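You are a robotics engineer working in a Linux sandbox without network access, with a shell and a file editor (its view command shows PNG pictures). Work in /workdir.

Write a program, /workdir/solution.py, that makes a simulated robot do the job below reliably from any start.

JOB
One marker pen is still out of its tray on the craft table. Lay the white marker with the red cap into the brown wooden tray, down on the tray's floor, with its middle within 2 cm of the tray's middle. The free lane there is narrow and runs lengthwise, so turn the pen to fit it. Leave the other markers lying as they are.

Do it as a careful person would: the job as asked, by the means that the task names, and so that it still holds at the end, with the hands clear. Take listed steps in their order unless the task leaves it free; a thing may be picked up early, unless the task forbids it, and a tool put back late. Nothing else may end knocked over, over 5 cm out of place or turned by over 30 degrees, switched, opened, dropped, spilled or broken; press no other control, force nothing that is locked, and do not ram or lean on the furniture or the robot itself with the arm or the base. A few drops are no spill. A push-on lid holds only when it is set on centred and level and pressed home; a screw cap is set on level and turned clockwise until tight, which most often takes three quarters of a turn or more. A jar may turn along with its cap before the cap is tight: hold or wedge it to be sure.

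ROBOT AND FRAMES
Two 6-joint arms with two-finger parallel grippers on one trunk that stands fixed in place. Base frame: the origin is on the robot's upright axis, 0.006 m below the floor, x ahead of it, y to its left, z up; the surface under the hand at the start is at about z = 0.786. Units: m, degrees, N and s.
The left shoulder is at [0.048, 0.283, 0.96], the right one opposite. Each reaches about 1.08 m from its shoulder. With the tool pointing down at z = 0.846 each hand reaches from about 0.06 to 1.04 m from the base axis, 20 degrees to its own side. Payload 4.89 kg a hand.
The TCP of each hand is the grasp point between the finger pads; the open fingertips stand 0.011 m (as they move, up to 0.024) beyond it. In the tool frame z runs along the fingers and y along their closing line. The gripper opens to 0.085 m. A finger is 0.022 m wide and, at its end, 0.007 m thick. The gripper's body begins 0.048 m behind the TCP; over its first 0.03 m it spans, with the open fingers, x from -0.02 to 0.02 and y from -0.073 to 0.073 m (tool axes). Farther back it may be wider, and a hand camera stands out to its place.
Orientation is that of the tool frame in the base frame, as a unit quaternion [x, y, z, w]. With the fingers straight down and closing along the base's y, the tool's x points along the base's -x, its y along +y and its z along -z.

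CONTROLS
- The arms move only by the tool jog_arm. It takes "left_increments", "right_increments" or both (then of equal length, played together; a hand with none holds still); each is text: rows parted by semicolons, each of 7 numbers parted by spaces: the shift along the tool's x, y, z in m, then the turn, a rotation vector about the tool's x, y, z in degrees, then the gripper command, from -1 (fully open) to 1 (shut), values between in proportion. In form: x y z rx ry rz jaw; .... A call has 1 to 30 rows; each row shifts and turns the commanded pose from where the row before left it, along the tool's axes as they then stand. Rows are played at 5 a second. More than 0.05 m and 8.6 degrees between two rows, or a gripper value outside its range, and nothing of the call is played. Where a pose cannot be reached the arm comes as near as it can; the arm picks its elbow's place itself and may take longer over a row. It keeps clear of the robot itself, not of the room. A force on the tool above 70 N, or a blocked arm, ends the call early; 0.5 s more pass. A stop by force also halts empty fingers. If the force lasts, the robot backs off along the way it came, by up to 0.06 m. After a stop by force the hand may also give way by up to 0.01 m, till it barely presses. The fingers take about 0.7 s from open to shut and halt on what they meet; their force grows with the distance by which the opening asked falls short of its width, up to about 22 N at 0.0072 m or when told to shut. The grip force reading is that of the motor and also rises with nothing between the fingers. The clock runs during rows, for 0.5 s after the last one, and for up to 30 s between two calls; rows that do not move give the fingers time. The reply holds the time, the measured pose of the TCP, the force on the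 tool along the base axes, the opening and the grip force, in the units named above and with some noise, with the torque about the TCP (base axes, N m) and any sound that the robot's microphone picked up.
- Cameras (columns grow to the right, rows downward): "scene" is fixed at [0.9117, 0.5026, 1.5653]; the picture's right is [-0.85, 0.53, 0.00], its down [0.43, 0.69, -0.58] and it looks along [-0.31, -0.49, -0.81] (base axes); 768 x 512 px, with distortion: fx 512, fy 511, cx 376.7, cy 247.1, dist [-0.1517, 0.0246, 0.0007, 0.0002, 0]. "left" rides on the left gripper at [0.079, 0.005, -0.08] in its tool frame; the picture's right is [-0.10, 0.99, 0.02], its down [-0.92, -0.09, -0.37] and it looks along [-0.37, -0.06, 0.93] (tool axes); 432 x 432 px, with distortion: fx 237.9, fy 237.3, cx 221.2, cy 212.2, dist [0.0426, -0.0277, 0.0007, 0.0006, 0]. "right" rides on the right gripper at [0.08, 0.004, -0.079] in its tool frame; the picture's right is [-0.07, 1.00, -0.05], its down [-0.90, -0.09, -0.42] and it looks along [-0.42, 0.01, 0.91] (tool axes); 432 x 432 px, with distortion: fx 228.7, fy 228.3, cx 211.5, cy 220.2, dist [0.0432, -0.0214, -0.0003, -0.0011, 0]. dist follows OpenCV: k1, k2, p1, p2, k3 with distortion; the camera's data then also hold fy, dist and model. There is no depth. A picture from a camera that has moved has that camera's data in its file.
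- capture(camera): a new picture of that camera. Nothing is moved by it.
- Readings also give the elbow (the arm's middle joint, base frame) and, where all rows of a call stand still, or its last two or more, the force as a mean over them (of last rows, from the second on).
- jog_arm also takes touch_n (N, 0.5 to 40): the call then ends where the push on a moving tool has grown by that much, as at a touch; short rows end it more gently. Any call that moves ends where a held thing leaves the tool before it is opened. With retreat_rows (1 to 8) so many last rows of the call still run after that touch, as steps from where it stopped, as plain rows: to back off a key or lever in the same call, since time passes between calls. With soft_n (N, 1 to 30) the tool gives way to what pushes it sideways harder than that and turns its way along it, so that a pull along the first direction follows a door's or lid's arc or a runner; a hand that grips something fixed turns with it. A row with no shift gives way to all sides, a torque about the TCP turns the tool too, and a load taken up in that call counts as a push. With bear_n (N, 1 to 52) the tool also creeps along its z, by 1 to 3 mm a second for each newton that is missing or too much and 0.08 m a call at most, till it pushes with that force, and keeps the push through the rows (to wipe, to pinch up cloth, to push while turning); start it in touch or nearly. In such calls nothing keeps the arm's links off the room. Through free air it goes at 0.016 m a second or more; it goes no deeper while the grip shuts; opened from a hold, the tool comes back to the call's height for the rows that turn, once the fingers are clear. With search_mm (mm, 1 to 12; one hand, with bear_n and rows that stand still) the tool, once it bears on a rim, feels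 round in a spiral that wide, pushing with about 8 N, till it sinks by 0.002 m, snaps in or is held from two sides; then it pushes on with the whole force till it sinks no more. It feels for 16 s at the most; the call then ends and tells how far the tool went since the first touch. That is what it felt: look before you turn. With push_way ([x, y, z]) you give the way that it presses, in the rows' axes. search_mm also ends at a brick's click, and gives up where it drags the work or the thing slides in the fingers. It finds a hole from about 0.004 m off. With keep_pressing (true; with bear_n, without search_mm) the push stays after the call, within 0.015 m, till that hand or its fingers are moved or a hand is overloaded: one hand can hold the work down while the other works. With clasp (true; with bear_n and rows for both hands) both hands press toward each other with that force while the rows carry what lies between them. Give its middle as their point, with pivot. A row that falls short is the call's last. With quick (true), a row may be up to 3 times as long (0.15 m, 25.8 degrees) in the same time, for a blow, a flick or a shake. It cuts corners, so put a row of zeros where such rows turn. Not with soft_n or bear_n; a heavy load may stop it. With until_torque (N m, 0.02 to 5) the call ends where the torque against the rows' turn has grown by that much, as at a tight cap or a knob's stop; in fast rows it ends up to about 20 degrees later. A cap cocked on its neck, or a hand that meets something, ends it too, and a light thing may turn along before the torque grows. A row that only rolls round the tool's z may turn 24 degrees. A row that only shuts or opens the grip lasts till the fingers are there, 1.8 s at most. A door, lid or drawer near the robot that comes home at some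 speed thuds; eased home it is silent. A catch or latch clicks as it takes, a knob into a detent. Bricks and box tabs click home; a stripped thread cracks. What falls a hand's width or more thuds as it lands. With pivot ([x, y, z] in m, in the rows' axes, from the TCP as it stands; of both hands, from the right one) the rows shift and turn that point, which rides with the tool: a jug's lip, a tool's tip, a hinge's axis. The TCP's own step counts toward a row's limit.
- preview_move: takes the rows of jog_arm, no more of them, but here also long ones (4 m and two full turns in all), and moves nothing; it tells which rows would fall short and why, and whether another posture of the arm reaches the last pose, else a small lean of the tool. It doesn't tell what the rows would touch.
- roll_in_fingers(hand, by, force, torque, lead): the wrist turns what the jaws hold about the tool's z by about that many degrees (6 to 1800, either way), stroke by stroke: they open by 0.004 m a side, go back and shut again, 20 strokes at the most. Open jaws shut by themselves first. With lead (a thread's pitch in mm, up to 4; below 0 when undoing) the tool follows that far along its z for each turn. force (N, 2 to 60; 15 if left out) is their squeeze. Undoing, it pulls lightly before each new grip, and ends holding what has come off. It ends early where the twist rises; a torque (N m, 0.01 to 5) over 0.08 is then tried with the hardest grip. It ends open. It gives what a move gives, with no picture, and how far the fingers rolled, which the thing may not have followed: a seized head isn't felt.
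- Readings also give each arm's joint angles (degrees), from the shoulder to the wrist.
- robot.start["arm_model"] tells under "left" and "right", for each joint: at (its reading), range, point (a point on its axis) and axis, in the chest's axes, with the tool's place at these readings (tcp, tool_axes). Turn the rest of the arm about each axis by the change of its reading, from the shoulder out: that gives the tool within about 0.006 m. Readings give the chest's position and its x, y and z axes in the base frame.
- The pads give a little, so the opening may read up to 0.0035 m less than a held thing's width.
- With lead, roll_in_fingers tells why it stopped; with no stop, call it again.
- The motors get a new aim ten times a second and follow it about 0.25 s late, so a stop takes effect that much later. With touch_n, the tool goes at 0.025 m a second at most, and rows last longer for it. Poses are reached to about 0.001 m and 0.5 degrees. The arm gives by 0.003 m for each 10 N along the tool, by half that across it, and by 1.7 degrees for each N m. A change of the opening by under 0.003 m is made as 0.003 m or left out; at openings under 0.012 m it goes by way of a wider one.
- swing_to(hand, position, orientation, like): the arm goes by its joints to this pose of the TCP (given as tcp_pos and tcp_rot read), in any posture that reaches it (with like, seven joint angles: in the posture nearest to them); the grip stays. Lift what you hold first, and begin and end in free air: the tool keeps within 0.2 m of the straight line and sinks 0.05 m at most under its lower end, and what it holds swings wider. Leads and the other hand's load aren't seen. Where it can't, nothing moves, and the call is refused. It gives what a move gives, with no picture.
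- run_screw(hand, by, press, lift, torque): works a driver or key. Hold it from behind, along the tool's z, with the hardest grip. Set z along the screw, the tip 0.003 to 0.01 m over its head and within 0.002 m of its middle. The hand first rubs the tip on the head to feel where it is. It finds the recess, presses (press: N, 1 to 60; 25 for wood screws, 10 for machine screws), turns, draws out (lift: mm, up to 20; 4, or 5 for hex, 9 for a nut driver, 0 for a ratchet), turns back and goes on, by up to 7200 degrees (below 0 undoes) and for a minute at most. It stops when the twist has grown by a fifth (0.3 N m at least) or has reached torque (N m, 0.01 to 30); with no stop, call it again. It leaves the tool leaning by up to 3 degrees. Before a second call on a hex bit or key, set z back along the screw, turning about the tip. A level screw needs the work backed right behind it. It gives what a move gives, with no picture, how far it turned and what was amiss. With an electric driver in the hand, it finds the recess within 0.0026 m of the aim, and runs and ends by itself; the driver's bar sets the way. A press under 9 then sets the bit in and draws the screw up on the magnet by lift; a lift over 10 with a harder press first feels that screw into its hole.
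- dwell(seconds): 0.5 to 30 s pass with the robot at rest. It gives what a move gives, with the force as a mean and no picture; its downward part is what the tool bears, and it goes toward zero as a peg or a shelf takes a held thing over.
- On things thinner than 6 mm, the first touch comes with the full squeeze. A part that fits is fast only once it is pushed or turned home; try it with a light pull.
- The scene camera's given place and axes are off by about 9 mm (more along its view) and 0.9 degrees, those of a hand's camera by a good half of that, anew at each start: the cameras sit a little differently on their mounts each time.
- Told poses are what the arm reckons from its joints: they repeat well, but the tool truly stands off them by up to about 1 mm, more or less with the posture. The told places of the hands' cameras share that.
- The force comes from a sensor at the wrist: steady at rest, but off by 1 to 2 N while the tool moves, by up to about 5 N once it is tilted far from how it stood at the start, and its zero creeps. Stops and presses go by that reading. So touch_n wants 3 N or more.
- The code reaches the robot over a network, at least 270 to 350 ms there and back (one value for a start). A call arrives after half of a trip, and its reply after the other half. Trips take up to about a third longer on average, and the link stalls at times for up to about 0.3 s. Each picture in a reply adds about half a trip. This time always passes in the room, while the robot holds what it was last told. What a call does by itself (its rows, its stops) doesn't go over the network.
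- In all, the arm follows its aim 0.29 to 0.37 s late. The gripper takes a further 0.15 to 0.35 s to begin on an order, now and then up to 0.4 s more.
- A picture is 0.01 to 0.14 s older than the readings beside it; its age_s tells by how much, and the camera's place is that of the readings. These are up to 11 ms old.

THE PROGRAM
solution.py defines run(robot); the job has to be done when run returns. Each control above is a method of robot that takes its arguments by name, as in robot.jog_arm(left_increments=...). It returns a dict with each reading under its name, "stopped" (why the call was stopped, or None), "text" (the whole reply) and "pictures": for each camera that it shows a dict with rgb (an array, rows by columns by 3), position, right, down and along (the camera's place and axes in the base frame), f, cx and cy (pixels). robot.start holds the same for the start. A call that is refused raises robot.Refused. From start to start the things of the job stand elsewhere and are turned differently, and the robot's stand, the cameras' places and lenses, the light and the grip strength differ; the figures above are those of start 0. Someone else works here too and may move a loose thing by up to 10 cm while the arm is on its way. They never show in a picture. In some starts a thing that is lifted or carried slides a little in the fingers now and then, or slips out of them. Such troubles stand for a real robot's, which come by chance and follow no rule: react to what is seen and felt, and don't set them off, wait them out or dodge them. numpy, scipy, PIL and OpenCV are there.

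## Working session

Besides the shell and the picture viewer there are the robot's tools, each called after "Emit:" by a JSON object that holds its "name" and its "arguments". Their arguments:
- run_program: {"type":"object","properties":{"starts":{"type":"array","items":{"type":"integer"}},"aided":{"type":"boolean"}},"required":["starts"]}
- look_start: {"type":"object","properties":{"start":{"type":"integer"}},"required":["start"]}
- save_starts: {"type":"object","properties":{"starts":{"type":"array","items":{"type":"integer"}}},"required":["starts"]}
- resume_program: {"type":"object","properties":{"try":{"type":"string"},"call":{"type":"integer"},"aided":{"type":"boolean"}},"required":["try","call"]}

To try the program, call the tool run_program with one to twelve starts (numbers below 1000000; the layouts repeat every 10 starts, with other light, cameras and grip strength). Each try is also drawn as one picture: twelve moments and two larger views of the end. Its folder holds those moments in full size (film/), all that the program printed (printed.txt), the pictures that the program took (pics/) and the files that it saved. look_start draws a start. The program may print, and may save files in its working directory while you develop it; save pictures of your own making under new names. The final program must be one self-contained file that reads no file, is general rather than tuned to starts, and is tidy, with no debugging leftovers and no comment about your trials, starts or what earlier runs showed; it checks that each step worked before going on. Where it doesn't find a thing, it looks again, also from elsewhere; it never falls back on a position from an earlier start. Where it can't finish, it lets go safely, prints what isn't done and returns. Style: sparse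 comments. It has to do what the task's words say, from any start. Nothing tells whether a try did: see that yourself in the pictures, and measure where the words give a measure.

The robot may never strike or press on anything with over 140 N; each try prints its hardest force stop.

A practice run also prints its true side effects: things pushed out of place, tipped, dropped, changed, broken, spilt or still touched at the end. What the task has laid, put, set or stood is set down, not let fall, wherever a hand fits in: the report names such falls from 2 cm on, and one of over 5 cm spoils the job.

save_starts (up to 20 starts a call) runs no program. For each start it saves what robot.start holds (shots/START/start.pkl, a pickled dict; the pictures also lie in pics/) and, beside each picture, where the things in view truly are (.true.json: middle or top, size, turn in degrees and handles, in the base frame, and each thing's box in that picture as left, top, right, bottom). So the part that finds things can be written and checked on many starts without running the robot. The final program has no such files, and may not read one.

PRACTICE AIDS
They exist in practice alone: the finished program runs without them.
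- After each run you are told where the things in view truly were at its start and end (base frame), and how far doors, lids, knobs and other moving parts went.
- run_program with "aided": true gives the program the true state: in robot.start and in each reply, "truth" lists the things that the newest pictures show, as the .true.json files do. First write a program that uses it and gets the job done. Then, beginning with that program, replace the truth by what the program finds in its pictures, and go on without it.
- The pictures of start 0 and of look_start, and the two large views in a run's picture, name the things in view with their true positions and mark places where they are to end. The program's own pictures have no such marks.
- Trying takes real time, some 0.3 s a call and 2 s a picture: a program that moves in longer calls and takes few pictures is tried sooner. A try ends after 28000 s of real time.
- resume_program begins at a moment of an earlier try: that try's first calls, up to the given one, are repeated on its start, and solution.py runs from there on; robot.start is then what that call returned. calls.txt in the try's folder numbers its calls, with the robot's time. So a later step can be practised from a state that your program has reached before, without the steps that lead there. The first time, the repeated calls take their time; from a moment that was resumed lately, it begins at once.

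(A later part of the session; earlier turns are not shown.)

View /workdir/runs/014_start104/film.png

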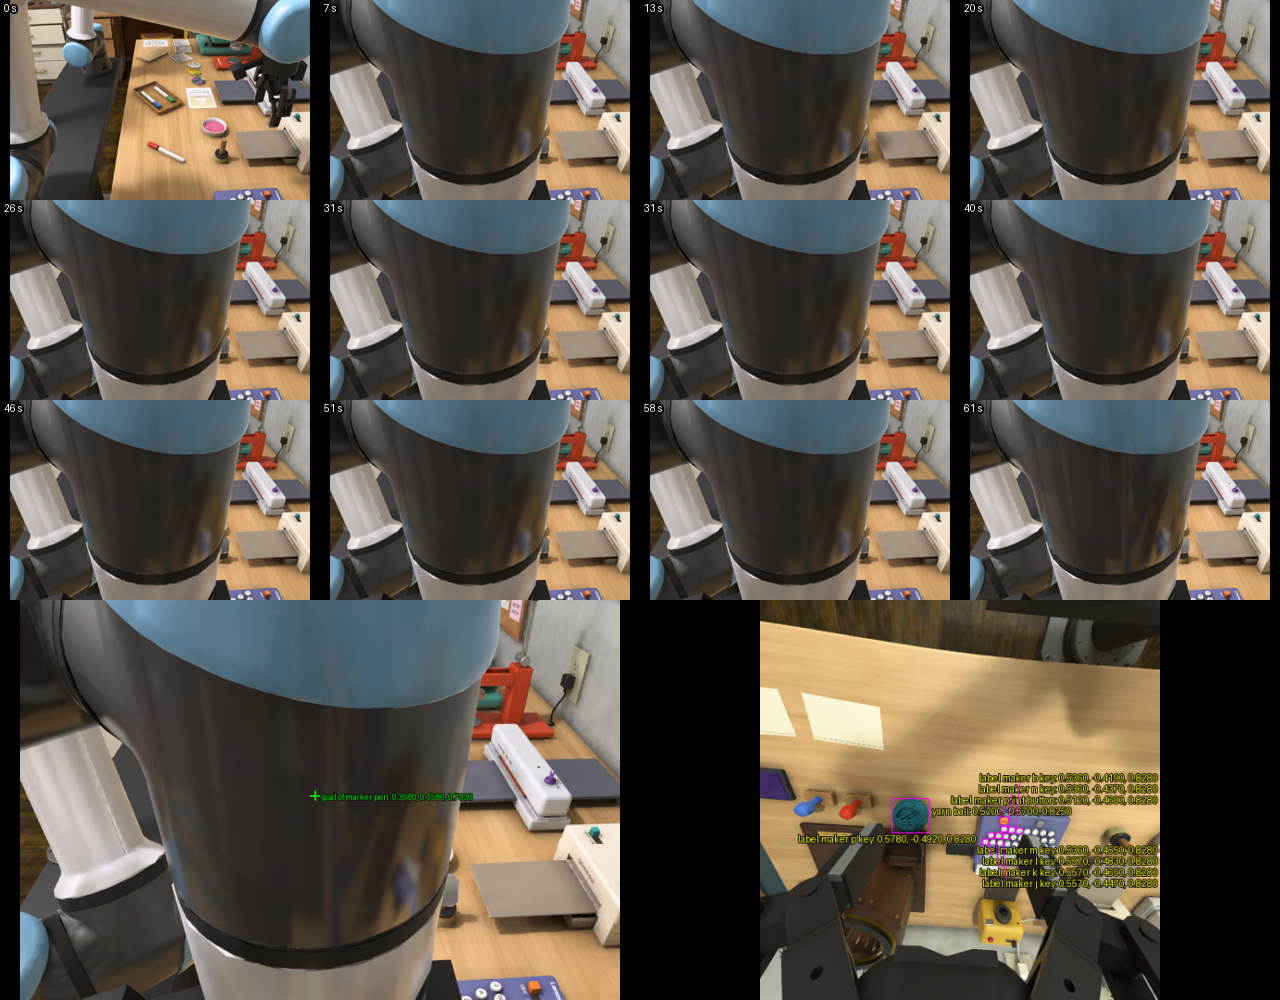

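```bash
cd /workdir && cat solution.py | head -c 29000
```

```text
"""Lay the red-capped marker into the free lane of the wooden tray."""
from collections import namedtuple
from contextlib import suppress

import cv2
import numpy as np
from scipy import ndimage
from scipy.optimize import least_squares
from scipy.spatial.transform import Rotation

PEN_HALF, PEN_RADIUS, CAP_LENGTH = 0.068, 0.007, 0.040
CAP_MIDDLE = PEN_HALF - CAP_LENGTH / 2
RIM_HALF_LENGTH, RIM_HALF_WIDTH, RIM_HEIGHT, TRAY_FLOOR = 0.099, 0.058, 0.019, 0.004
LANE_HALF = 0.033
TABLE_ABOUT = 0.786  # a first guess only; the height is then felt
MIN_MARKER, MIN_TRAY = 0.2, 0.35
OPEN, RELEASE_OPEN, GRASP_OPENINGS = 0.085, 0.022, (0.042, 0.032, 0.024)
GRASP_OFFSETS = (0.0, 0.012, -0.012, -0.024, -0.036)
# How near a hand can work to its own arm's base, and to the other's.
NEAREST_REACH, NEAREST_OTHER = 0.28, 0.34
# TCP heights over the table.
PARK_HEIGHT, CLEAR_HEIGHT, TRAVEL_HEIGHT, LOOK_HEIGHT, CARRY_HEIGHT = 0.30, 0.25, 0.17, 0.125, 0.062
PARK_X, PARK_Y = 0.36, 0.58
# From this far past the tray's middle, the hand's camera has the tray's end in view.
LOOK_PAST = 0.006
ROUNDS = 10
SIDE = {"left": 1, "right": -1}
UP = np.array([0.0, 0.0, 1.0])

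# A pen's yaw points to its cap, the tray's along its length.
Thing = namedtuple("Thing", "pos yaw")


def heading(yaw):
    return np.array([np.cos(yaw), np.sin(yaw), 0.0])


def across(yaw):
    return heading(yaw + np.pi / 2)


def wrap(angle, period=2 * np.pi):
    return (angle + period / 2) % period - period / 2


def at_height(point, z):
    return np.array([point[0], point[1], z])


def gap(a, b):
    return float(np.hypot(a[0] - b[0], a[1] - b[1]))


def relative(points, thing):
    """Offsets of points along and across a thing."""
    return (points - thing.pos) @ heading(thing.yaw), (points - thing.pos) @ across(thing.yaw)


def close_to(point, thing):
    along, aside = relative(point, thing)
    return abs(along) < 0.015 and abs(aside) < 0.005


def outside(points, thing, half_length, half_width):
    """How far points lie outside a rectangle about a thing; negative within it."""
    u, v = relative(points, thing)
    return np.maximum(np.abs(u) - half_length, np.abs(v) - half_width)


def span(half, step):
    n = int(round(half / step))
    return np.arange(-n, n + 1) * step


def lattice(*axes):
    return np.stack(np.meshgrid(*axes, indexing="ij"), -1).reshape(-1, len(axes))


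# ---------------------------------------------------------------- seeing

def project(pic, points):
    """Pixel columns and rows of points, and whether the lens model holds there."""
    d = points - pic["position"]
    depth = np.maximum(d @ pic["along"], 1e-3)
    x, y = d @ pic["right"] / depth, d @ pic["down"] / depth
    k1, k2, p1, p2, k3 = pic.get("dist", np.zeros(5))
    r2 = np.minimum(x * x + y * y, 2.2)
    gain = 1 + r2 * (k1 + r2 * (k2 + r2 * k3))
    col = pic["cx"] + pic["f"] * (x * gain + 2 * p1 * x * y + p2 * (r2 + 2 * x * x))
    row = pic["cy"] + pic.get("fy", pic["f"]) * (y * gain + p1 * (r2 + 2 * y * y) + 2 * p2 * x * y)
    return col, row, r2 < 2.2


class TopView:
    """A picture resampled on the level plane through `centre`, columns along `yaw`."""

    def __init__(self, pic, centre, half_u, half_v, res, yaw=0.0):
        self.centre, self.res = np.asarray(centre, float), res
        self.u, self.v = span(half_u, res), span(half_v, res)
        self.points = self.centre + self.u[None, :, None] * heading(yaw) + self.v[:, None, None] * across(yaw)
        col, row, valid = project(pic, self.points)
        col, row = (np.where(valid, a, -9).astype(np.float32) for a in (col, row))
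        clear = pic.get("clear", np.ones(pic["rgb"].shape[:2], np.uint8))
        self.seen = cv2.remap(clear, col, row, cv2.INTER_NEAREST).astype(np.float32)
        rgb = cv2.remap(pic["rgb"].astype(np.float32), col, row, cv2.INTER_LINEAR,
                        borderMode=cv2.BORDER_REPLICATE)
        r, self.light, self.blue = np.moveaxis(np.log(rgb + 25), -1, 0)
        self.red = r - self.light
        self.white = 1.25 * self.blue - r

    def blur(self, layer, sigma):
        return cv2.GaussianBlur(np.ascontiguousarray(layer), (0, 0), sigma / self.res)

    def sample(self, layer, poses, points):
        """Values at model `points` (u, v) for each of `poses` (x, y, yaw), in an unturned view."""
        c, s = np.cos(poses[:, 2:]), np.sin(poses[:, 2:])
        x = poses[:, :1] + c * points[:, 0] - s * points[:, 1] - self.centre[0] - self.u[0]
        y = poses[:, 1:2] + s * points[:, 0] + c * points[:, 1] - self.centre[1] - self.v[0]
        return layer[np.clip(np.rint(y / self.res).astype(int), 0, len(self.v) - 1),
                     np.clip(np.rint(x / self.res).astype(int), 0, len(self.u) - 1)]

    def ridge(self, layer, poses, points, side):
        """How far `layer` stands out at `points` over what lies to both sides."""
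        left, mid, right = (self.sample(layer, poses, points + [0, v]) for v in (side, 0, -side))
        return mid - 0.75 * np.maximum(left, right) - 0.25 * np.minimum(left, right)


def hand_mask(pic, pos, rot, width, holding):
    """1 where the hand's camera sees past the fingers and the pen that they hold."""
    clear = np.ones(pic["rgb"].shape[:2], np.uint8)
    tip, inner = tip_reach(width), width / 2
    knuckle = lattice([-0.02, 0.019], [inner, inner + 0.028], [tip - 0.039])
    finger = np.vstack([lattice([-0.012, 0.014], [inner, inner + 0.012], [tip + 0.002]),
                        lattice([-0.012, 0.014], [inner, inner + 0.014], [tip - 0.04])])
    links = np.vstack([knuckle, lattice([-0.02, 0.024], [0.005, inner + 0.05], [-0.09])])
    parts = [part * [1, side, 1] for part in (finger, links) for side in (1, -1)]
    parts.append(lattice([0.03], [-0.06, 0.06], [-0.052, -0.09]))
    if holding:
        parts.append(lattice([-PEN_HALF, PEN_HALF + 0.006], [-0.01, 0.01], [tip - PEN_RADIUS]))
    for part in parts:
        d = pos + rot.apply(part) - pic["position"]
        depth = np.maximum(d @ pic["along"], 0.004)[:, None]
        pixels = pic["f"] * np.c_[d @ pic["right"], d @ pic["down"]] / depth + [pic["cx"], pic["cy"]]
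        cv2.fillConvexPoly(clear, cv2.convexHull(pixels.astype(np.int32)), 0)
    return clear


def tip_reach(width):
    """How far the fingertips stand beyond the TCP; they close on an arc."""
    return 0.0244 - 2.3 * (width - 0.01) ** 2


def find_markers(pic, centre, reach, red=True):
    """White barrels with a red (or else a green or blue) cap, as (score, Thing), best first."""
    view = TopView(pic, centre, reach + 0.12, reach + 0.12, 0.002)
    tint = view.blur(view.red if red else -view.red, 0.002)
    white = view.blur(view.white, 0.002)
    yellow = view.blur(view.light - view.blue, 0.002)
    spots = (view.blur(tint, 0.006) - view.blur(tint, 0.018)) * view.seen * (tint > (0.35 if red else 0))
    rows, cols = np.nonzero((spots == ndimage.maximum_filter(spots, 11)) & (spots > 0.05))
    tries = lattice(span(0.012, 0.003), span(0.012, 0.003), np.radians(np.arange(0, 360, 3)))
    cap = lattice([-0.012, -0.004, 0.004, 0.012], [0.0])
    barrel = lattice(np.linspace(-0.1, -0.03, 8), [0.0])
    found = []
    for k in np.argsort(-spots[rows, cols])[:30]:
        poses = tries + [centre[0] + view.u[cols[k]], centre[1] + view.v[rows[k]], 0]
        colour = view.sample(tint, poses, cap).min(1)
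        beyond = view.sample(tint, poses, np.array([[0.036, 0.0]]))[:, 0]
        shaft = view.sample(tint, poses, barrel)
        capped = np.minimum.reduce([view.ridge(tint, poses, cap, 0.017).min(1),
                                    colour - shaft.max(1), 3 * (colour - beyond)])
        pale = np.sort(view.ridge(white, poses, barrel, 0.015), 1)[:, 1:6].mean(1) - 2 * shaft.std(1)
        cast = np.hypot(view.sample(view.red, poses, barrel).mean(1) - 0.06,
                        view.sample(yellow, poses, barrel).mean(1) - 0.08)
        score = np.sqrt(np.maximum(capped - 0.1, 0) * np.clip(pale, 0, 0.4))
        score *= np.clip((0.3 - cast) / 0.12, 0, 1)
        score *= view.sample(view.seen, poses, np.vstack([cap, barrel])).mean(1) > 0.7
        x, y, yaw = poses[score.argmax()]
        marker = Thing(np.array([x, y, centre[2]]) - CAP_MIDDLE * heading(yaw), yaw)
        found.append((float(score.max()), marker))
    return sorted((f for f in found if f[0] > MIN_MARKER), key=lambda f: -f[0])


def strongest_step(view, profile, low, high):
    """Where `profile` rises most steeply between `low` and `high`, and by how much."""
    slope = ndimage.gaussian_filter1d(profile, 0.001 / view.res, order=1)
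    k = np.where((view.u > low) & (view.u < high), slope, -np.inf).argmax()
    near = np.abs(view.u - view.u[k]) < 0.004
    return view.u[k], slope[near].sum()


def band_middles(view, layer, stations, around, slack):
    """For each station along the view, the middle of a pen-wide band in `layer`, and its contrast."""
    slope = np.gradient(view.blur(layer, 0.001), axis=0)
    middles = []
    for u in stations:
        rise = slope[:, np.abs(view.u - u) < 0.003].mean(1)
        pairs = np.max([np.sqrt(np.maximum(np.roll(rise, n), 0) * np.maximum(-np.roll(rise, -n), 0))
                        for n in range(round(0.005 / view.res), round(0.0095 / view.res))], axis=0)
        pairs[np.abs(view.v - around) > slack] = 0
        middles.append((u, view.v[pairs.argmax()], pairs.max() * 0.003 / view.res))
    return np.reshape(middles, (-1, 3))


def steady_line(middles):
    """Slope and offset of the line that most band middles lie on, and how many do."""
    u, v = middles[middles[:, 2] > 0.05, :2].T
    best = np.zeros(len(u), bool)
    for i, j in zip(*np.triu_indices(len(u), 1)):
        close = np.abs(v - v[i] - (u - u[i]) * (v[j] - v[i]) / (u[j] - u[i])) < 0.0012
        best = close if close.sum() > best.sum() else best
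    if best.sum() < 3:
        return 0.0, 0.0, 0
    return (*np.polyfit(u[best], v[best], 1), int(best.sum()))


def pen_marks(pic, pen):
    """Tail, cap edge and cap tip of the red pen, as seen on the level plane through `pen`."""
    for _ in range(2):
        view = TopView(pic, pen.pos, 0.11, 0.022, 0.0005, pen.yaw)
        slope, offset, count = steady_line(np.vstack([
            band_middles(view, view.white, np.arange(-0.056, 0.02, 0.008), 0, 0.008),
            band_middles(view, view.red, np.arange(0.036, 0.061, 0.006), 0, 0.008)]))
        pen = Thing(pen.pos + offset * across(pen.yaw), pen.yaw + np.arctan(slope))
    view = TopView(pic, pen.pos, 0.12, 0.002, 0.0005, pen.yaw)
    red = view.red.mean(0)
    edge, edge_step = strongest_step(view, red, 0.005, CAP_MIDDLE)
    tip, tip_step = strongest_step(view, -red - 0.2 * view.light.mean(0), CAP_MIDDLE, 0.095)
    tail, tail_step = strongest_step(view, (view.white + 0.2 * view.light).mean(0), edge - 0.125, edge - 0.07)
    if count < 7 or min(edge_step, tip_step) < 0.15 or tail_step < 0.06:
        return None
    return pen.pos + np.outer([tail, edge, tip], heading(pen.yaw))


def fit_pen(sightings):
    """The pen in space from (picture, marks) pairs; gives (Thing, pitch, worst miss)."""
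    marks = sightings[-1][1]
    d = marks[2] - marks[0]

    def misses(q):
        axis = np.cos(q[4]) * heading(q[3]) + np.sin(q[4]) * UP
        out = [[0.003 * q[4]]]
        for pic, seen in sightings:
            eye = pic["position"]
            rays = (seen - eye) / np.linalg.norm(seen - eye, axis=1)[:, None]
            slant = rays @ axis
            # Seen at a slant, the outline of an end lies beyond the end of the axis.
            lean = slant / np.sqrt(1 - slant ** 2)
            along = [-PEN_HALF - 0.003 * abs(lean[0]), PEN_HALF - CAP_LENGTH + 0.003 * lean[1],
                     PEN_HALF + 0.003 * abs(lean[2])]
            out.append(np.cross(q[:3] + np.outer(along, axis) - eye, rays).ravel())
        return np.concatenate(out)

    fit = least_squares(misses, [*(marks[0] + d / 2), np.arctan2(d[1], d[0]), 0.0],
                        x_scale=[1, 1, 1, 15, 15], gtol=1e-12)
    return Thing(fit.x[:3], fit.x[3]), fit.x[4], np.abs(fit.fun[1:]).max()


def find_tray(pic, guess, table, reach, turn):
    """Fit the rim and the two barrels inside it near `guess`; gives (score, Thing)."""
    rim = TopView(pic, at_height(guess.pos, table + RIM_HEIGHT), reach + 0.13, reach + 0.13, 0.001)
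    low = TopView(pic, at_height(guess.pos, table + TRAY_FLOOR + PEN_RADIUS), reach + 0.1, reach + 0.1, 0.001)
    gy, gx = np.gradient(rim.blur(rim.light, 0.001))
    inside = ndimage.minimum_filter(rim.seen, 7)
    xx, yy, xy = (rim.blur(g * inside, 0.0025) for g in (gx * gx, gy * gy, gx * gy))
    cos2, sin2 = (xx - yy) / (xx + yy + 0.001), 2 * xy / (xx + yy + 0.001)
    bright = low.blur(low.blue, 0.0025)
    sides = lattice(np.r_[-0.089, span(0.084, 0.021), 0.089], [-RIM_HALF_WIDTH, RIM_HALF_WIDTH])
    ends = lattice([-RIM_HALF_LENGTH, RIM_HALF_LENGTH], span(0.042, 0.014))
    barrels = lattice(span(0.06, 0.015), [-LANE_HALF, LANE_HALF])

    def evidence(poses):
        """Mean support of the visible sides, ends and barrels."""
        def edge(points):
            return (rim.sample(cos2, poses, points) * np.cos(2 * poses[:, 2:])
                    + rim.sample(sin2, poses, points) * np.sin(2 * poses[:, 2:]))

        def mean(values, seen):
            return (values * seen).sum(1) / np.maximum(seen.sum(1), 0.4 * seen.shape[1])
        pale = np.tanh(np.maximum(low.ridge(bright, poses, barrels, 0.012), 0) / 0.6)
        return np.array([mean(-edge(sides), rim.sample(inside, poses, sides)),
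                         mean(edge(ends), rim.sample(inside, poses, ends)),
                         mean(pale, low.sample(low.seen, poses, barrels))])

    best = np.array([[guess.pos[0], guess.pos[1], guess.yaw]])
    for half, step, half_turn, turn_step in ((reach, 0.005, turn, 4), (0.005, 0.001, 3, 0.5)):
        poses = best + lattice(span(half, step), span(half, step), np.radians(span(half_turn, turn_step)))
        best = poses[[([3, 1.5, 2] @ evidence(poses)).argmax()]]
    return float(evidence(best).min()), Thing(at_height(best[0], table + TRAY_FLOOR), best[0, 2])


def search_tray(pic, centre, reach, table):
    """The tray anywhere within `reach` of `centre`, found by way of the markers in it."""
    markers = find_markers(pic, at_height(centre, table + TRAY_FLOOR + PEN_RADIUS), reach, red=False)
    fits = [find_tray(pic, marker, z, 0.045, 8) for _, marker in markers[:3] for z in table + span(0.018, 0.018)]
    score, tray = max(fits, key=lambda f: f[0], default=(0, None))
    return tray if score > MIN_TRAY else None


def free_lane(pic, tray):
    """The line midway between the two markers in the tray, at the tray's middle."""
    view = TopView(pic, tray.pos + PEN_RADIUS * UP, 0.08, 0.06, 0.0005, tray.yaw)
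    lines = []
    for v in (-LANE_HALF, LANE_HALF):
        seen = view.seen[np.abs(view.v - v) < 0.01].min(0)
        stations = [u for u in span(0.06, 0.006) if np.interp(u, view.u, seen) > 0.9]
        lines.append(steady_line(band_middles(view, -view.red, stations, v, 0.013)))
    if min(count for _, _, count in lines) < 5:
        return tray
    slope, offset, _ = np.mean(lines, axis=0)
    return Thing(tray.pos + offset * across(tray.yaw), tray.yaw + np.clip(slope, -0.06, 0.06))


def pen_by_cap(pic, pen):
    """Middle of a pen between the fingers, as its cap shows it; None if the cap is not there."""
    view = TopView(pic, pen.pos + 0.8 * PEN_RADIUS * UP, 0.12, 0.03, 0.0005, pen.yaw)
    _, v, contrast = np.median(band_middles(view, view.red, CAP_MIDDLE + span(0.008, 0.004), 0, 0.016), axis=0)
    red = view.red[np.abs(view.v - v) < 0.003].mean(0)
    inside = np.where(np.abs(view.u - CAP_MIDDLE) < 0.03, ndimage.uniform_filter1d(red, 70), -1)
    middle = view.u[inside.argmax()]
    edge, edge_step = strongest_step(view, red, middle - 0.03, middle)
    tip, tip_step = strongest_step(view, -red, middle, middle + 0.03)
    if min(edge_step, tip_step, contrast) < 0.12:
        return None
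    return pen.pos + ((edge + tip) / 2 - CAP_MIDDLE) * heading(pen.yaw) + v * across(pen.yaw)


def fingers_middle(pic, tips, width):
    """How far to the left of `tips` the picture puts the gap between the open fingertips; 0 if unclear."""
    view = TopView(pic, tips.pos, 0.025, width / 2 + 0.025, 0.0005, tips.yaw)
    warm = view.blur(view.red + 1.3 * view.light - view.blue, 0.0007)
    rise = np.gradient(warm[:, np.abs(view.u + 0.008) < 0.004].mean(1))
    halves = np.arange(round(0.44 * width / view.res), round(0.58 * width / view.res))
    pairs = np.max([np.minimum(np.roll(rise, n), -np.roll(rise, -n)) for n in halves], axis=0)
    pairs[np.abs(view.v) > 0.014] = 0
    return view.v[pairs.argmax()] if pairs.max() > 0.04 else 0.0


class TableMap:
    """Distances to the other things and to the table's edge, from pictures of the hand camera."""

    def __init__(self, pics, pen, tray, table):
        half = gap(pen.pos, tray.pos) / 2 + 0.25
        views = [TopView(pic, at_height((pen.pos + tray.pos) / 2, table + 0.02), half, half, 0.003) for pic in pics]
        self.view = views[0]
        to_pen = outside(self.view.points, pen, PEN_HALF, PEN_RADIUS)
        to_tray = outside(self.view.points, tray, RIM_HALF_LENGTH, RIM_HALF_WIDTH)
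        known = np.minimum(to_pen, to_tray)
        bare, seen = np.zeros((2, *known.shape), bool)
        for view in views:
            visible = ndimage.minimum_filter(view.seen, 9) > 0
            near = visible & (known > 0.015) & (known < 0.1)
            if near.sum() > 200:
                seen |= visible
                bare |= visible & self.like_table(view, near)
        labels, _ = ndimage.label(ndimage.binary_opening(bare, iterations=3))
        top = np.ones(known.shape, np.uint8)
        if labels.any():
            largest = labels == np.bincount(labels[labels > 0]).argmax()
            hull = cv2.convexHull(cv2.findNonZero(largest.astype(np.uint8)))
            top = cv2.fillConvexPoly(np.zeros_like(top), hull, 1)
        self.to_edge = ndimage.distance_transform_edt(np.pad(top, 1))[1:-1, 1:-1] * self.view.res
        things = ndimage.binary_opening(seen & ~bare & (known > 0.012) & (self.to_edge > 0.012))
        things[0, 0] = True
        self.to_things = ndimage.distance_transform_edt(~things) * self.view.res

    @staticmethod
    def like_table(view, near):
        rgb = np.exp(np.dstack([view.red + view.light, view.light, view.blue])) - 24
        total = rgb.sum(2)
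        chroma = (rgb[..., 0] - rgb[..., 1] + 1j * (rgb[..., 1] - rgb[..., 2])) / total
        sample = near & (total > np.percentile(total[near], 40))
        ratio = chroma / complex(np.median(chroma[sample].real), np.median(chroma[sample].imag))
        return (np.abs(np.angle(ratio)) < 0.45) & (np.abs(ratio) > 0.5) & (total > 0.33 * np.median(total[sample]))

    def room(self, poses, points):
        return self.view.sample(self.to_things, poses, points).min(1)

    def inland(self, poses):
        return self.view.sample(self.to_edge, poses, np.zeros((1, 2)))[:, 0]


# ---------------------------------------------------------------- moving

class Setback(Exception):
    """A step did not work; the job is taken up again from a fresh look."""


def pointing_down(yaw):
    return Rotation.from_matrix(np.column_stack([heading(yaw), -across(yaw), -UP]))


class Arm:
    """One arm with its tool pointing down; `yaw` is that of the tool's x, the camera's side."""

    def __init__(self, robot, name):
        self.robot, self.name, self.side = robot, name, SIDE[name]
        self.state = dict(robot.start)
        self.base = np.add(robot.start["chest position"], robot.start["arm_model"][name]["point"][0])
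        self.home = self.pos
        self.opening = OPEN
        self.camera_shift = np.zeros(3)
        self.calibrated = False
        self.pictures = []

    @property
    def pos(self):
        return np.array(self.state[self.name + "_tcp_pos"])

    @property
    def rot(self):
        return Rotation.from_quat(self.state[self.name + "_tcp_rot"])

    @property
    def yaw(self):
        x = self.rot.apply([1, 0, 0])
        return np.arctan2(x[1], x[0])

    @property
    def width(self):
        return self.state[self.name + "_width"]

    @property
    def holding(self):
        return self.opening == 0 and 0.008 < self.width < 0.018

    def reach(self, z):
        """How far from the arm's base axis the TCP gets at this height."""
        stretch = np.sqrt(0.816 ** 2 - (z + 0.242 - self.base[2]) ** 2)
        return np.hypot(stretch + 0.1, 0.133)

    def within_reach(self, point):
        out = at_height(point - self.base, 0)
        far = np.linalg.norm(out)
        return point + out * (np.clip(far, NEAREST_REACH, self.reach(point[2]) - 0.004) / far - 1)

    def easy_yaw(self, point):
        """The yaw at which the wrist's last joint stands in the middle of its range."""
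        d = point - self.base
        return np.pi + np.arctan2(d[1], d[0]) + self.side * np.arcsin(min(1, 0.133 / gap(point, self.base)))

    def yaw_along(self, thing):
        return self.yaw + wrap(thing.yaw - self.yaw, np.pi)

    def twist(self, point, yaw):
        return wrap(yaw - self.easy_yaw(point))

    def turn_to(self, point, yaw):
        """The turn to this pose that stays within the wrist's range."""
        return (self.easy_yaw(point) + self.twist(point, yaw)
                - self.easy_yaw(self.pos) - self.twist(self.pos, self.yaw))

    def play(self, rows, **options):
        jaw = 1 - 2 * self.opening / OPEN
        text = ";".join(" ".join(f"{value:.5f}" for value in (*row, jaw)) for row in rows)
        self.state.update(self.robot.jog_arm(**{self.name + "_increments": text}, **options))
        return self.state["stopped"]

    def follow(self, route, step, **options):
        """Go along rows of (x, y, z, turn), easing in and out; gives the reason if it was stopped."""
        legs = np.diff(route, axis=0)
        effort = np.maximum(np.linalg.norm(legs[:, :3], axis=1) / step, np.abs(legs[:, 3]) / np.radians(7))
        effort = np.r_[0, np.cumsum(effort + 1e-6)]
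        count = int(np.ceil(effort[-1]))
        stops = np.r_[np.arange(count) + 0.5, count] * effort[-1] / count
        rows, pos, rot = [], self.pos, self.rot
        for *point, turn in np.transpose([np.interp(stops, effort, column) for column in route.T]):
            next_rot = pointing_down(self.yaw + turn)
            rows.append([*rot.inv().apply(point - pos), *(rot.inv() * next_rot).as_rotvec(degrees=True)])
            pos, rot = np.array(point), next_rot
        for k in range(0, len(rows), 30):
            stopped = self.play(rows[k:k + 30], **options)
            if stopped:
                return stopped
        return None

    def line(self, point, yaw=None):
        return np.array([[*self.pos, 0.0], [*point, 0.0 if yaw is None else self.turn_to(point, yaw)]])

    def travel(self, route, step, leeway=0.01):
        was_holding = self.holding
        stopped = self.follow(route, step)
        if was_holding and not self.holding:
            raise Setback("the marker slipped out of the fingers")
        if stopped or np.linalg.norm(route[-1, :3] - self.pos) > leeway:
            raise Setback(f"the {self.name} hand did not get to its place")

    def move(self, point, yaw=None, step=0.04):
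        self.travel(self.line(point, yaw), step)

    def hover(self, point, z, yaw):
        """Go as nearly over `point` as the arm can, to look from there."""
        self.travel(self.line(self.within_reach(at_height(point, z)), yaw), 0.04, leeway=0.1)

    def rise(self, z):
        """Straight up, and only then inward if the arm is too short for that height."""
        if self.pos[2] < z - 0.01:
            top = self.within_reach(at_height(self.pos, z))
            if gap(top, self.pos) > 0.002 and z - self.pos[2] > 0.04:
                self.move(self.pos + 0.035 * UP, step=0.015)
            self.move(top, step=0.025)

    def feel_down(self, point, yaw):
        """Sink slowly toward `point`, getting over it early; tells whether something was touched."""
        first, last = self.line(point, yaw)
        over = [*last[:2], 0.8 * first[2] + 0.2 * last[2], last[3]]
        return self.follow(np.array([first, over, last]), 0.0025, touch_n=3.5) is not None

    def grip(self, opening):
        self.opening = opening
        self.play([np.zeros(6)])

    def let_go(self):
        """Unload the fingertips, so that they drag nothing, then open them a little and leave upward."""
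        self.follow(self.line(self.pos + 0.0008 * UP), 0.01)
        self.grip(RELEASE_OPEN)
        self.move(self.within_reach(self.pos + 0.035 * UP), step=0.01)

    def look(self):
        pic = dict(self.robot.capture(camera=self.name)["pictures"][self.name])
        pic["position"] = pic["position"] + self.rot.apply(self.camera_shift)
        pic["clear"] = hand_mask(pic, self.pos, self.rot, self.width, self.holding)
        self.pictures.append((pic, self.rot))
        return pic

    def shift_camera(self, shift):
        """Correct the camera's place in the tool frame, also in the pictures already taken."""
        self.camera_shift += shift
        for pic, rot in self.pictures:
            pic["position"] = pic["position"] + rot.apply(shift)


# ---------------------------------------------------------------- the job

class Job:
    def __init__(self, robot):
        self.robot = robot
        self.arms = [Arm(robot, name) for name in SIDE]
        self.arm = None
        self.table = TABLE_ABOUT
        self.pen = self.tray = self.map = None
        self.decoys = []
        self.tray_pictures, self.pen_pictures = [], []
        self.pitch = self.cap_side = 0.0
        self.held_at = np.zeros(3)

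    def note(self, pic, centre=(0.65, 0.0), reach=0.9):
        """Take from a picture the rough place of whatever is still missing."""
        if self.pen is None:
            found = find_markers(pic, at_height(centre, self.table + PEN_RADIUS), reach)
            self.pen = next((pen for score, pen in found if score > 0.27 and self.worth_a_look(pen)), None)
        if self.tray is None:
            self.tray = search_tray(pic, centre, reach, self.table)
        return self.pen is not None and self.tray is not None

    def worth_a_look(self, pen):
        return (pen.pos[0] > 0.15 and any(gap(pen.pos, arm.base) < arm.reach(self.table) + 0.12 for arm in self.arms)
                and sum(gap(pen.pos, decoy) < 0.03 for decoy in self.decoys) < 2)

    def scene(self):
        return self.robot.capture(camera="scene")["pictures"]["scene"]

    def search(self):
        if (self.pen is not None and self.tray is not None) or self.note(self.scene()):
            return
        for arm in self.arms:
            self.park(arm)
            if self.note(self.scene()):
                return
        for arm in reversed(self.arms):
            posts = [(PARK_X, arm.side * y) for y in (PARK_Y, PARK_Y / 2, 0.0)] + [arm.home]
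            for post in posts:
                arm.hover(post, self.table + PARK_HEIGHT, np.pi)
                if self.note(arm.look(), arm.pos + [0.15, 0, 0], 0.4) or self.note(self.scene()):
                    return
            self.park(arm)
        raise Setback(f"the {'marker' if self.pen is None else 'tray'} is nowhere to be seen")

    def park(self, arm):
        place = np.array([PARK_X, arm.side * PARK_Y, self.table + PARK_HEIGHT])
        if np.linalg.norm(place - arm.pos) > 0.02:
            arm.rise(self.table + CLEAR_HEIGHT)
            arm.opening = OPEN
            arm.move(place, np.pi, 0.048)

    def slack(self, arm, point):
        """Positive where the arm can work at a point: not too far out, nor too near either arm's base."""
        room = min(gap(point, a.base) - (NEAREST_REACH if a is arm else NEAREST_OTHER) for a in self.arms)
        return min(arm.reach(self.table + CARRY_HEIGHT) - gap(point, arm.base), 10 * room)

    def pen_slack(self, arm):
        return max(self.slack(arm, self.pen.pos + along * heading(self.pen.yaw)) for along in GRASP_OFFSETS)

    def tray_slack(self, arm):
        return self.slack(arm, self.tray.pos)

    def best_arm(self, to_pick):
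        """The arm that reaches the pen (or else the tray) and, if it can be, both; the one in use is preferred."""
        def merit(arm):
            pen, tray = self.pen_slack(arm), self.tray_slack(arm)
            first, second = (pen, tray) if to_pick else (tray, pen)
            return min(first, 0), min(second, 0), arm is self.arm, min(pen, tray)
        return max(self.arms, key=merit)

    def use(self, chosen):
        self.arm = chosen
        for arm in self.arms:
            if arm is not chosen:
                self.park(arm)

    def survey_tray(self):
        """Look at the tray, and at the way to it, from above."""
        arm = self.arm
        way = at_height(self.pen.pos - self.tray.pos, 0)
        yaw = np.pi + wrap(np.arctan2(way[1], way[0]) + np.pi / 2, np.pi)
        arm.rise(self.tabl
```

```bash
cd /workdir && python3 -c "
from PIL import Image, ImageDraw
import glob
fs=sorted(glob.glob('runs/014_start104/pics/*_left.png'))[1:]
W=Image.new('RGB',(5*320,3*320))
for i,f in enumerate(fs):
    im=Image.open(f).convert('RGB').resize((320,320)); ImageDraw.Draw(im).text((4,4),f.split('/')[-1],fill=(0,255,0)); W.paste(im,((i%5)*320,(i//5)*320))
W.save('/tmp/sheet104.png')
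W=Image.new('RGB',(5*340,2*340))
for i in range(10):
    fs=sorted(f for f in glob.glob(f'runs/014_start10{i}/pics/*.png') if 'scene' not in f)
    f=fs[-1]
    im=Image.open(f).convert('RGB').resize((340,340)); ImageDraw.Draw(im).text((4,4),f'10{i} '+f.split('/')[-1],fill=(0,255,0)); W.paste(im,((i%5)*340,(i//5)*340))
W.save('/tmp/sheet_end.png')
"; tail -c +28900 solution.py
```

```text
        yaw = np.pi + wrap(np.arctan2(way[1], way[0]) + np.pi / 2, np.pi)
        arm.rise(self.table + LOOK_HEIGHT)
        arm.opening = OPEN
        for share in (0.2, 0.0):
            arm.hover(self.tray.pos + share * way, self.table + TRAVEL_HEIGHT, yaw)
            pic = arm.look()
            tray = search_tray(pic, self.tray.pos, 0.25, self.table)
            if tray is not None:
                self.tray, self.tray_pictures = tray, [pic]
                return
        self.tray = None
        raise Setback("the tray is not where it was last seen")

    def grasp_yaw(self, pen):
        """The cap goes to the camera's side unless that is awkward for the wrist."""
        def effort(flip):
            strain = max(0, abs(self.arm.twist(pen.pos, pen.yaw + flip)) - np.radians(140))
            return abs(self.arm.turn_to(pen.pos, pen.yaw + flip)) + 0.7 * flip + 15 * strain
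        return pen.yaw + min((0, np.pi), key=effort)

    def sight_pen(self, reach):
        """Look for the pen about its last place; gives the picture and the pen's marks in it, or None."""
        pic = self.arm.look()
        for _, pen in find_markers(pic, self.pen.pos, reach)[:3]:
            marks = pen_marks(pic, pen)
            if marks is not None:
                self.pen = Thing((marks[0] + marks[2]) / 2, pen.yaw)
                return pic, marks
        return None

    def measure_pen(self):
        """Fix the pen in space from two sides, ending right over it."""
        arm = self.arm
        arm.rise(self.table + LOOK_HEIGHT)
        arm.opening = OPEN
        side = np.copysign(1, relative(self.tray.pos, self.pen)[1])
        for offset, height in ((0.05, 0.0), (-0.06, 0.05), (0.06, 0.0)):
            aside = self.pen.pos + side * offset * across(self.pen.yaw)
            arm.hover(aside, self.table + TRAVEL_HEIGHT + height, self.grasp_yaw(self.pen))
            first = self.sight_pen(0.2)
            if first is None:
                continue
            arm.hover(self.pen.pos, self.table + LOOK_HEIGHT, self.grasp_yaw(self.pen))
            second = self.sight_pen(0.15)
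            if second is None:
                continue
            pen, pitch, miss = fit_pen([first, second])
            if miss < 0.004 and -0.04 < pen.pos[2] - self.table < 0.07:
                self.pen, self.pitch, self.pen_pictures = pen, pitch, [first[0], second[0]]
                return
        self.decoys.append(self.pen.pos)
        self.pen = None
        raise Setback("the marker is not where it was last seen")

    def in_place(self):
        """Whether the pen just measured lies flat on the tray's floor, near its middle."""
        return (gap(self.pen.pos, self.tray.pos) < 0.13 and self.sight_tray(self.pen_pictures[-1])
                and gap(self.pen.pos, self.tray.pos) < 0.015
                and self.pen.pos[2] - self.tray.pos[2] < PEN_RADIUS + 0.007 and abs(self.pitch) < 0.08)

    def map_table(self):
        self.map = TableMap(self.tray_pictures + self.pen_pictures, self.pen, self.tray, self.table)

    def choose_grasp(self):
        """Where along the barrel, and how wide open, the fingers come down clear of other things."""
        pen = self.pen
        self.map_table()

        def merit(option):
            along, opening = option
            tips = lattice(along + span(0.011, 0.011), np.outer([1, -1], opening / 2 + np.r_[0, 0.008]).ravel())
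            points = pen.pos + np.outer(tips[:, 0], heading(pen.yaw)) + np.outer(tips[:, 1], across(pen.yaw))
            u, v = relative(points, self.tray)
            room = min(self.map.room(np.array([[*pen.pos[:2], pen.yaw]]), tips)[0],
                       self.slack(self.arm, points.mean(0)),
                       np.abs(outside(points, self.tray, RIM_HALF_LENGTH, RIM_HALF_WIDTH)).min() - 0.003,
                       np.maximum(np.abs(u) - PEN_HALF, np.abs(np.abs(v) - LANE_HALF) - PEN_RADIUS).min())
            return min(room, 0.008) + 0.1 * opening - 0.08 * abs(along)
        return max(lattice(GRASP_OFFSETS, GRASP_OPENINGS), key=merit)

    def approach(self):
        """Stop just over the pen and see that it still lies there; gives the point to grasp."""
        arm, pen = self.arm, self.pen
        along, arm.opening = self.choose_grasp()
        offset = along * (heading(pen.yaw) + np.sin(self.pitch) * UP)
        arm.move(pen.pos + offset + 0.047 * UP, self.grasp_yaw(pen), 0.025)
        sighting = self.sight_pen(0.12)
        if sighting is not None:
            self.pen = fit_pen([sighting])[0]
        if sighting is None or not close_to(self.pen.pos, pen) or abs(wrap(self.pen.yaw - pen.yaw)) > 0.12:
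            raise Setback("the marker is no longer where it was measured")
        if not arm.calibrated:
            tips = Thing(arm.pos - tip_reach(arm.width) * UP, arm.yaw)
            offset -= fingers_middle(sighting[0], tips, arm.width) * across(arm.yaw)
        return self.pen.pos + offset

    def pick(self):
        grasp = self.approach()
        arm, pen, opening = self.arm, self.pen, self.arm.opening
        # The first touch beside the pen gives the table's height, and with it the camera's.
        gauging = not arm.calibrated and outside(grasp, self.tray, RIM_HALF_LENGTH, RIM_HALF_WIDTH) > 0
        lowest = grasp + (tip_reach(opening) - PEN_RADIUS - (0.03 if gauging else 0.004)) * UP
        touched = arm.feel_down(lowest, arm.yaw_along(pen))
        ground = arm.pos[2] - tip_reach(opening)
        if touched:
            arm.move(at_height(arm.pos, ground + tip_reach(2 * PEN_RADIUS) + 0.0012))
        middle = pen_by_cap(arm.look(), pen)
        if middle is None or not close_to(middle, pen):
            raise Setback("the marker does not lie between the fingers")
        arm.grip(0)
        if not arm.holding:
            arm.grip(opening)
            raise Setback("the fingers did not close on the marker")
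        if gauging and touched:
            error = ground + PEN_RADIUS - pen.pos[2]
            self.table, self.pen = ground, Thing(pen.pos + error * UP, pen.yaw)
            arm.shift_camera([0, 0, -error])
        self.cap_side = wrap(pen.yaw - arm.yaw_along(pen))
        self.held_at = arm.rot.inv().apply(self.pen.pos - arm.pos) * [1, 0, 1]
        self.check_hold(arm.look())

    def check_hold(self, pic):
        """See how the pen sits in the fingers; as it lies midway between them, this also trues the camera."""
        arm = self.arm
        middle = pen_by_cap(pic, Thing(arm.pos + arm.rot.apply(self.held_at), arm.yaw + self.cap_side))
        if middle is None:
            raise Setback("the marker is not seen in the fingers")
        x, y, _ = arm.rot.inv().apply(middle - arm.pos)
        self.held_at[0] = x
        if not arm.calibrated:
            arm.shift_camera([0, -y, 0])
            arm.calibrated = True

    def footprint(self):
        """The held pen and the fingers, along and across the tool's x."""
        return np.vstack([lattice(self.held_at[0] + span(PEN_HALF, 0.017), [0.0]), lattice([0.0], [-0.03, 0.03])])

    def droop(self):
        return PEN_HALF * abs(np.sin(self.pitch))

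    def plan_carry(self, goal):
        """A low way to `goal` that keeps over the table and clear of things; a high one if there is none."""
        arm = self.arm
        s = np.linspace(0, 1, 41)
        plans = []
        for yaw in (goal.yaw, goal.yaw + np.pi):
            if abs(arm.twist(goal.pos, yaw)) > np.radians(150):
                continue
            way = arm.within_reach(at_height(goal.pos + LOOK_PAST * heading(yaw), arm.pos[2])) - arm.pos
            aside, turn = across(np.arctan2(way[1], way[0])), arm.turn_to(goal.pos, yaw)
            for bulge in span(0.09, 0.03):
                points = arm.pos + np.outer(s, way) + np.outer(bulge * np.sin(np.pi * s), aside)
                points = np.array([arm.within_reach(point) for point in points])
                gone = np.linalg.norm(points - arm.pos, axis=1)
                for begin, end in ((0, 0.6), (0, 0.2), (0.3, 0.7), (0.6, 1)):
                    turns = turn * np.clip((s - begin) / (end - begin), 0, 1)
                    poses = np.c_[points[:, :2], arm.yaw + turns]
                    room = self.map.room(poses, self.footprint())
                    # A tight beginning is no fault as long as the way leads out of it.
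                    room += np.maximum(0, 0.018 - room[0] - 0.3 * gone)
                    cost = (30 * max(0, 0.025 - room.min()) + 20 * np.maximum(0, 0.04 - room).mean()
                            + 3 * np.maximum(0, 0.09 - self.map.inland(poses)).mean()
                            + 0.3 * abs(bulge) + 0.03 * abs(turn) + 0.02 * abs(end - 0.6))
                    plans.append((cost, room.min(), np.c_[points, turns]))
        _, room, route = min(plans, key=lambda plan: plan[0])
        if room < 0.012:
            high = route + [0, 0, LOOK_HEIGHT - CARRY_HEIGHT, 0]
            high[:, :3] = [arm.within_reach(point) for point in high[:, :3]]
            route = np.vstack([route[0], high, route[-1]])
        return route

    def carry(self, goal):
        arm = self.arm
        arm.move(arm.within_reach(at_height(arm.pos, self.table + CARRY_HEIGHT + self.droop())), step=0.012)
        arm.travel(self.plan_carry(goal), 0.03)

    def sight_tray(self, pic):
        """Update the tray's place from a picture; tells whether it was seen."""
        for reach, turn in ((0.03, 8), (0.12, 36)):
            score, tray = find_tray(pic, self.tray, self.table, reach, turn)
            if score > MIN_TRAY:
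                self.tray = tray
                return True
        return False

    def line_up(self):
        """Bring the pen over the free lane, as both show in one picture; gives the lane."""
        arm = self.arm
        for _ in range(4):
            pic = arm.look()
            self.check_hold(pic)
            if not self.sight_tray(pic):
                break
            lane = free_lane(pic, self.tray)
            yaw = arm.yaw_along(lane)
            point = lane.pos + LOOK_PAST * heading(yaw)
            if close_to(arm.pos, Thing(point, yaw)) and abs(wrap(yaw - arm.yaw)) < 0.05:
                return lane
            arm.move(arm.within_reach(at_height(point, arm.pos[2])), yaw, 0.015)
        self.tray_pictures = []
        raise Setback("the free lane is not seen under the hand")

    def set_down(self, place, leeway):
        """Lower the pen till it bears on `place`, no more than `leeway` too high, and let go."""
        arm = self.arm
        yaw = arm.yaw_along(place)
        point = place.pos + PEN_RADIUS * UP - pointing_down(yaw).apply(self.held_at)
        touched = arm.feel_down(point - 0.01 * UP, yaw)
        if not arm.holding:
            raise Setback("the marker slipped out of the fingers")
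        if not touched or arm.pos[2] - point[2] > leeway + self.droop():
            raise Setback("the marker did not come to rest at the right height")
        arm.let_go()

    def put_aside(self, taker):
        """Lay the pen on bare table, near where it lay, within reach of the arm `taker`."""
        poses = [*self.pen.pos[:2], self.pen.yaw] + lattice(span(0.4, 0.02), span(0.4, 0.02), [0.0])
        points = np.c_[poses[:, :2], np.full(len(poses), self.table)]
        margins = [self.map.room(poses, self.footprint()) - 0.03, self.map.inland(poses) - 0.08,
                   outside(points, self.tray, RIM_HALF_LENGTH, RIM_HALF_WIDTH) - 0.09,
                   [min(self.slack(self.arm, point), self.slack(taker, point)) - 0.05 for point in points]]
        cost = np.linalg.norm(points - self.pen.pos, axis=1) - 10 * np.minimum(margins, 0).sum(0)
        spot = Thing(points[cost.argmin()], self.pen.yaw)
        self.carry(spot)
        self.set_down(spot, 0.03)

    def place(self):
        taker = self.best_arm(to_pick=False)
        self.sight_tray(self.tray_pictures[0])
        self.map_table()
        if taker is self.arm:
            self.carry(self.tray)
            self.set_down(self.line_up(), 0.009)
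        else:
            self.put_aside(taker)

    def clear_hand(self):
        """End a round with the hand empty and raised, whatever went before."""
        arm = self.arm
        with suppress(Setback, self.robot.Refused):
            if arm.holding:
                self.put_aside(arm)
        if arm.opening <= RELEASE_OPEN:
            # Set down or slipped out, the pen is about under the hand.
            self.pen = Thing(at_height(arm.pos, self.table + TRAY_FLOOR + PEN_RADIUS), arm.yaw + self.cap_side)
        with suppress(Setback, self.robot.Refused):
            if arm.holding:
                arm.feel_down(at_height(arm.pos, self.table), arm.yaw)
                arm.let_go()
            arm.rise(self.table + LOOK_HEIGHT)

    def work(self):
        """Look, and move the pen if it is not in place; tells whether it was found in place."""
        self.search()
        if not self.tray_pictures:
            self.use(self.best_arm(to_pick=False))
            self.survey_tray()
        self.use(self.best_arm(to_pick=True))
        self.measure_pen()
        if self.in_place():
            return True
        if self.pen_slack(self.arm) > 0 or self.best_arm(to_pick=True) is self.arm:
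            self.pick()
            self.place()
        return False


def run(robot):
    job = Job(robot)
    job.note(robot.start["pictures"]["scene"])
    done = False
    for _ in range(ROUNDS):
        try:
            done = job.work()
        except (Setback, robot.Refused) as trouble:
            print(f"Setback: {trouble}.")
        if done:
            break
        if job.arm is not None:
            job.clear_hand()
    with suppress(Setback, robot.Refused):
        for arm in job.arms:
            arm.rise(job.table + CLEAR_HEIGHT)
    if done:
        print("Done: the red marker lies in the tray's free lane.")
    else:
        print("Not done: the red marker was not seen lying on the tray's floor near its middle.")
```

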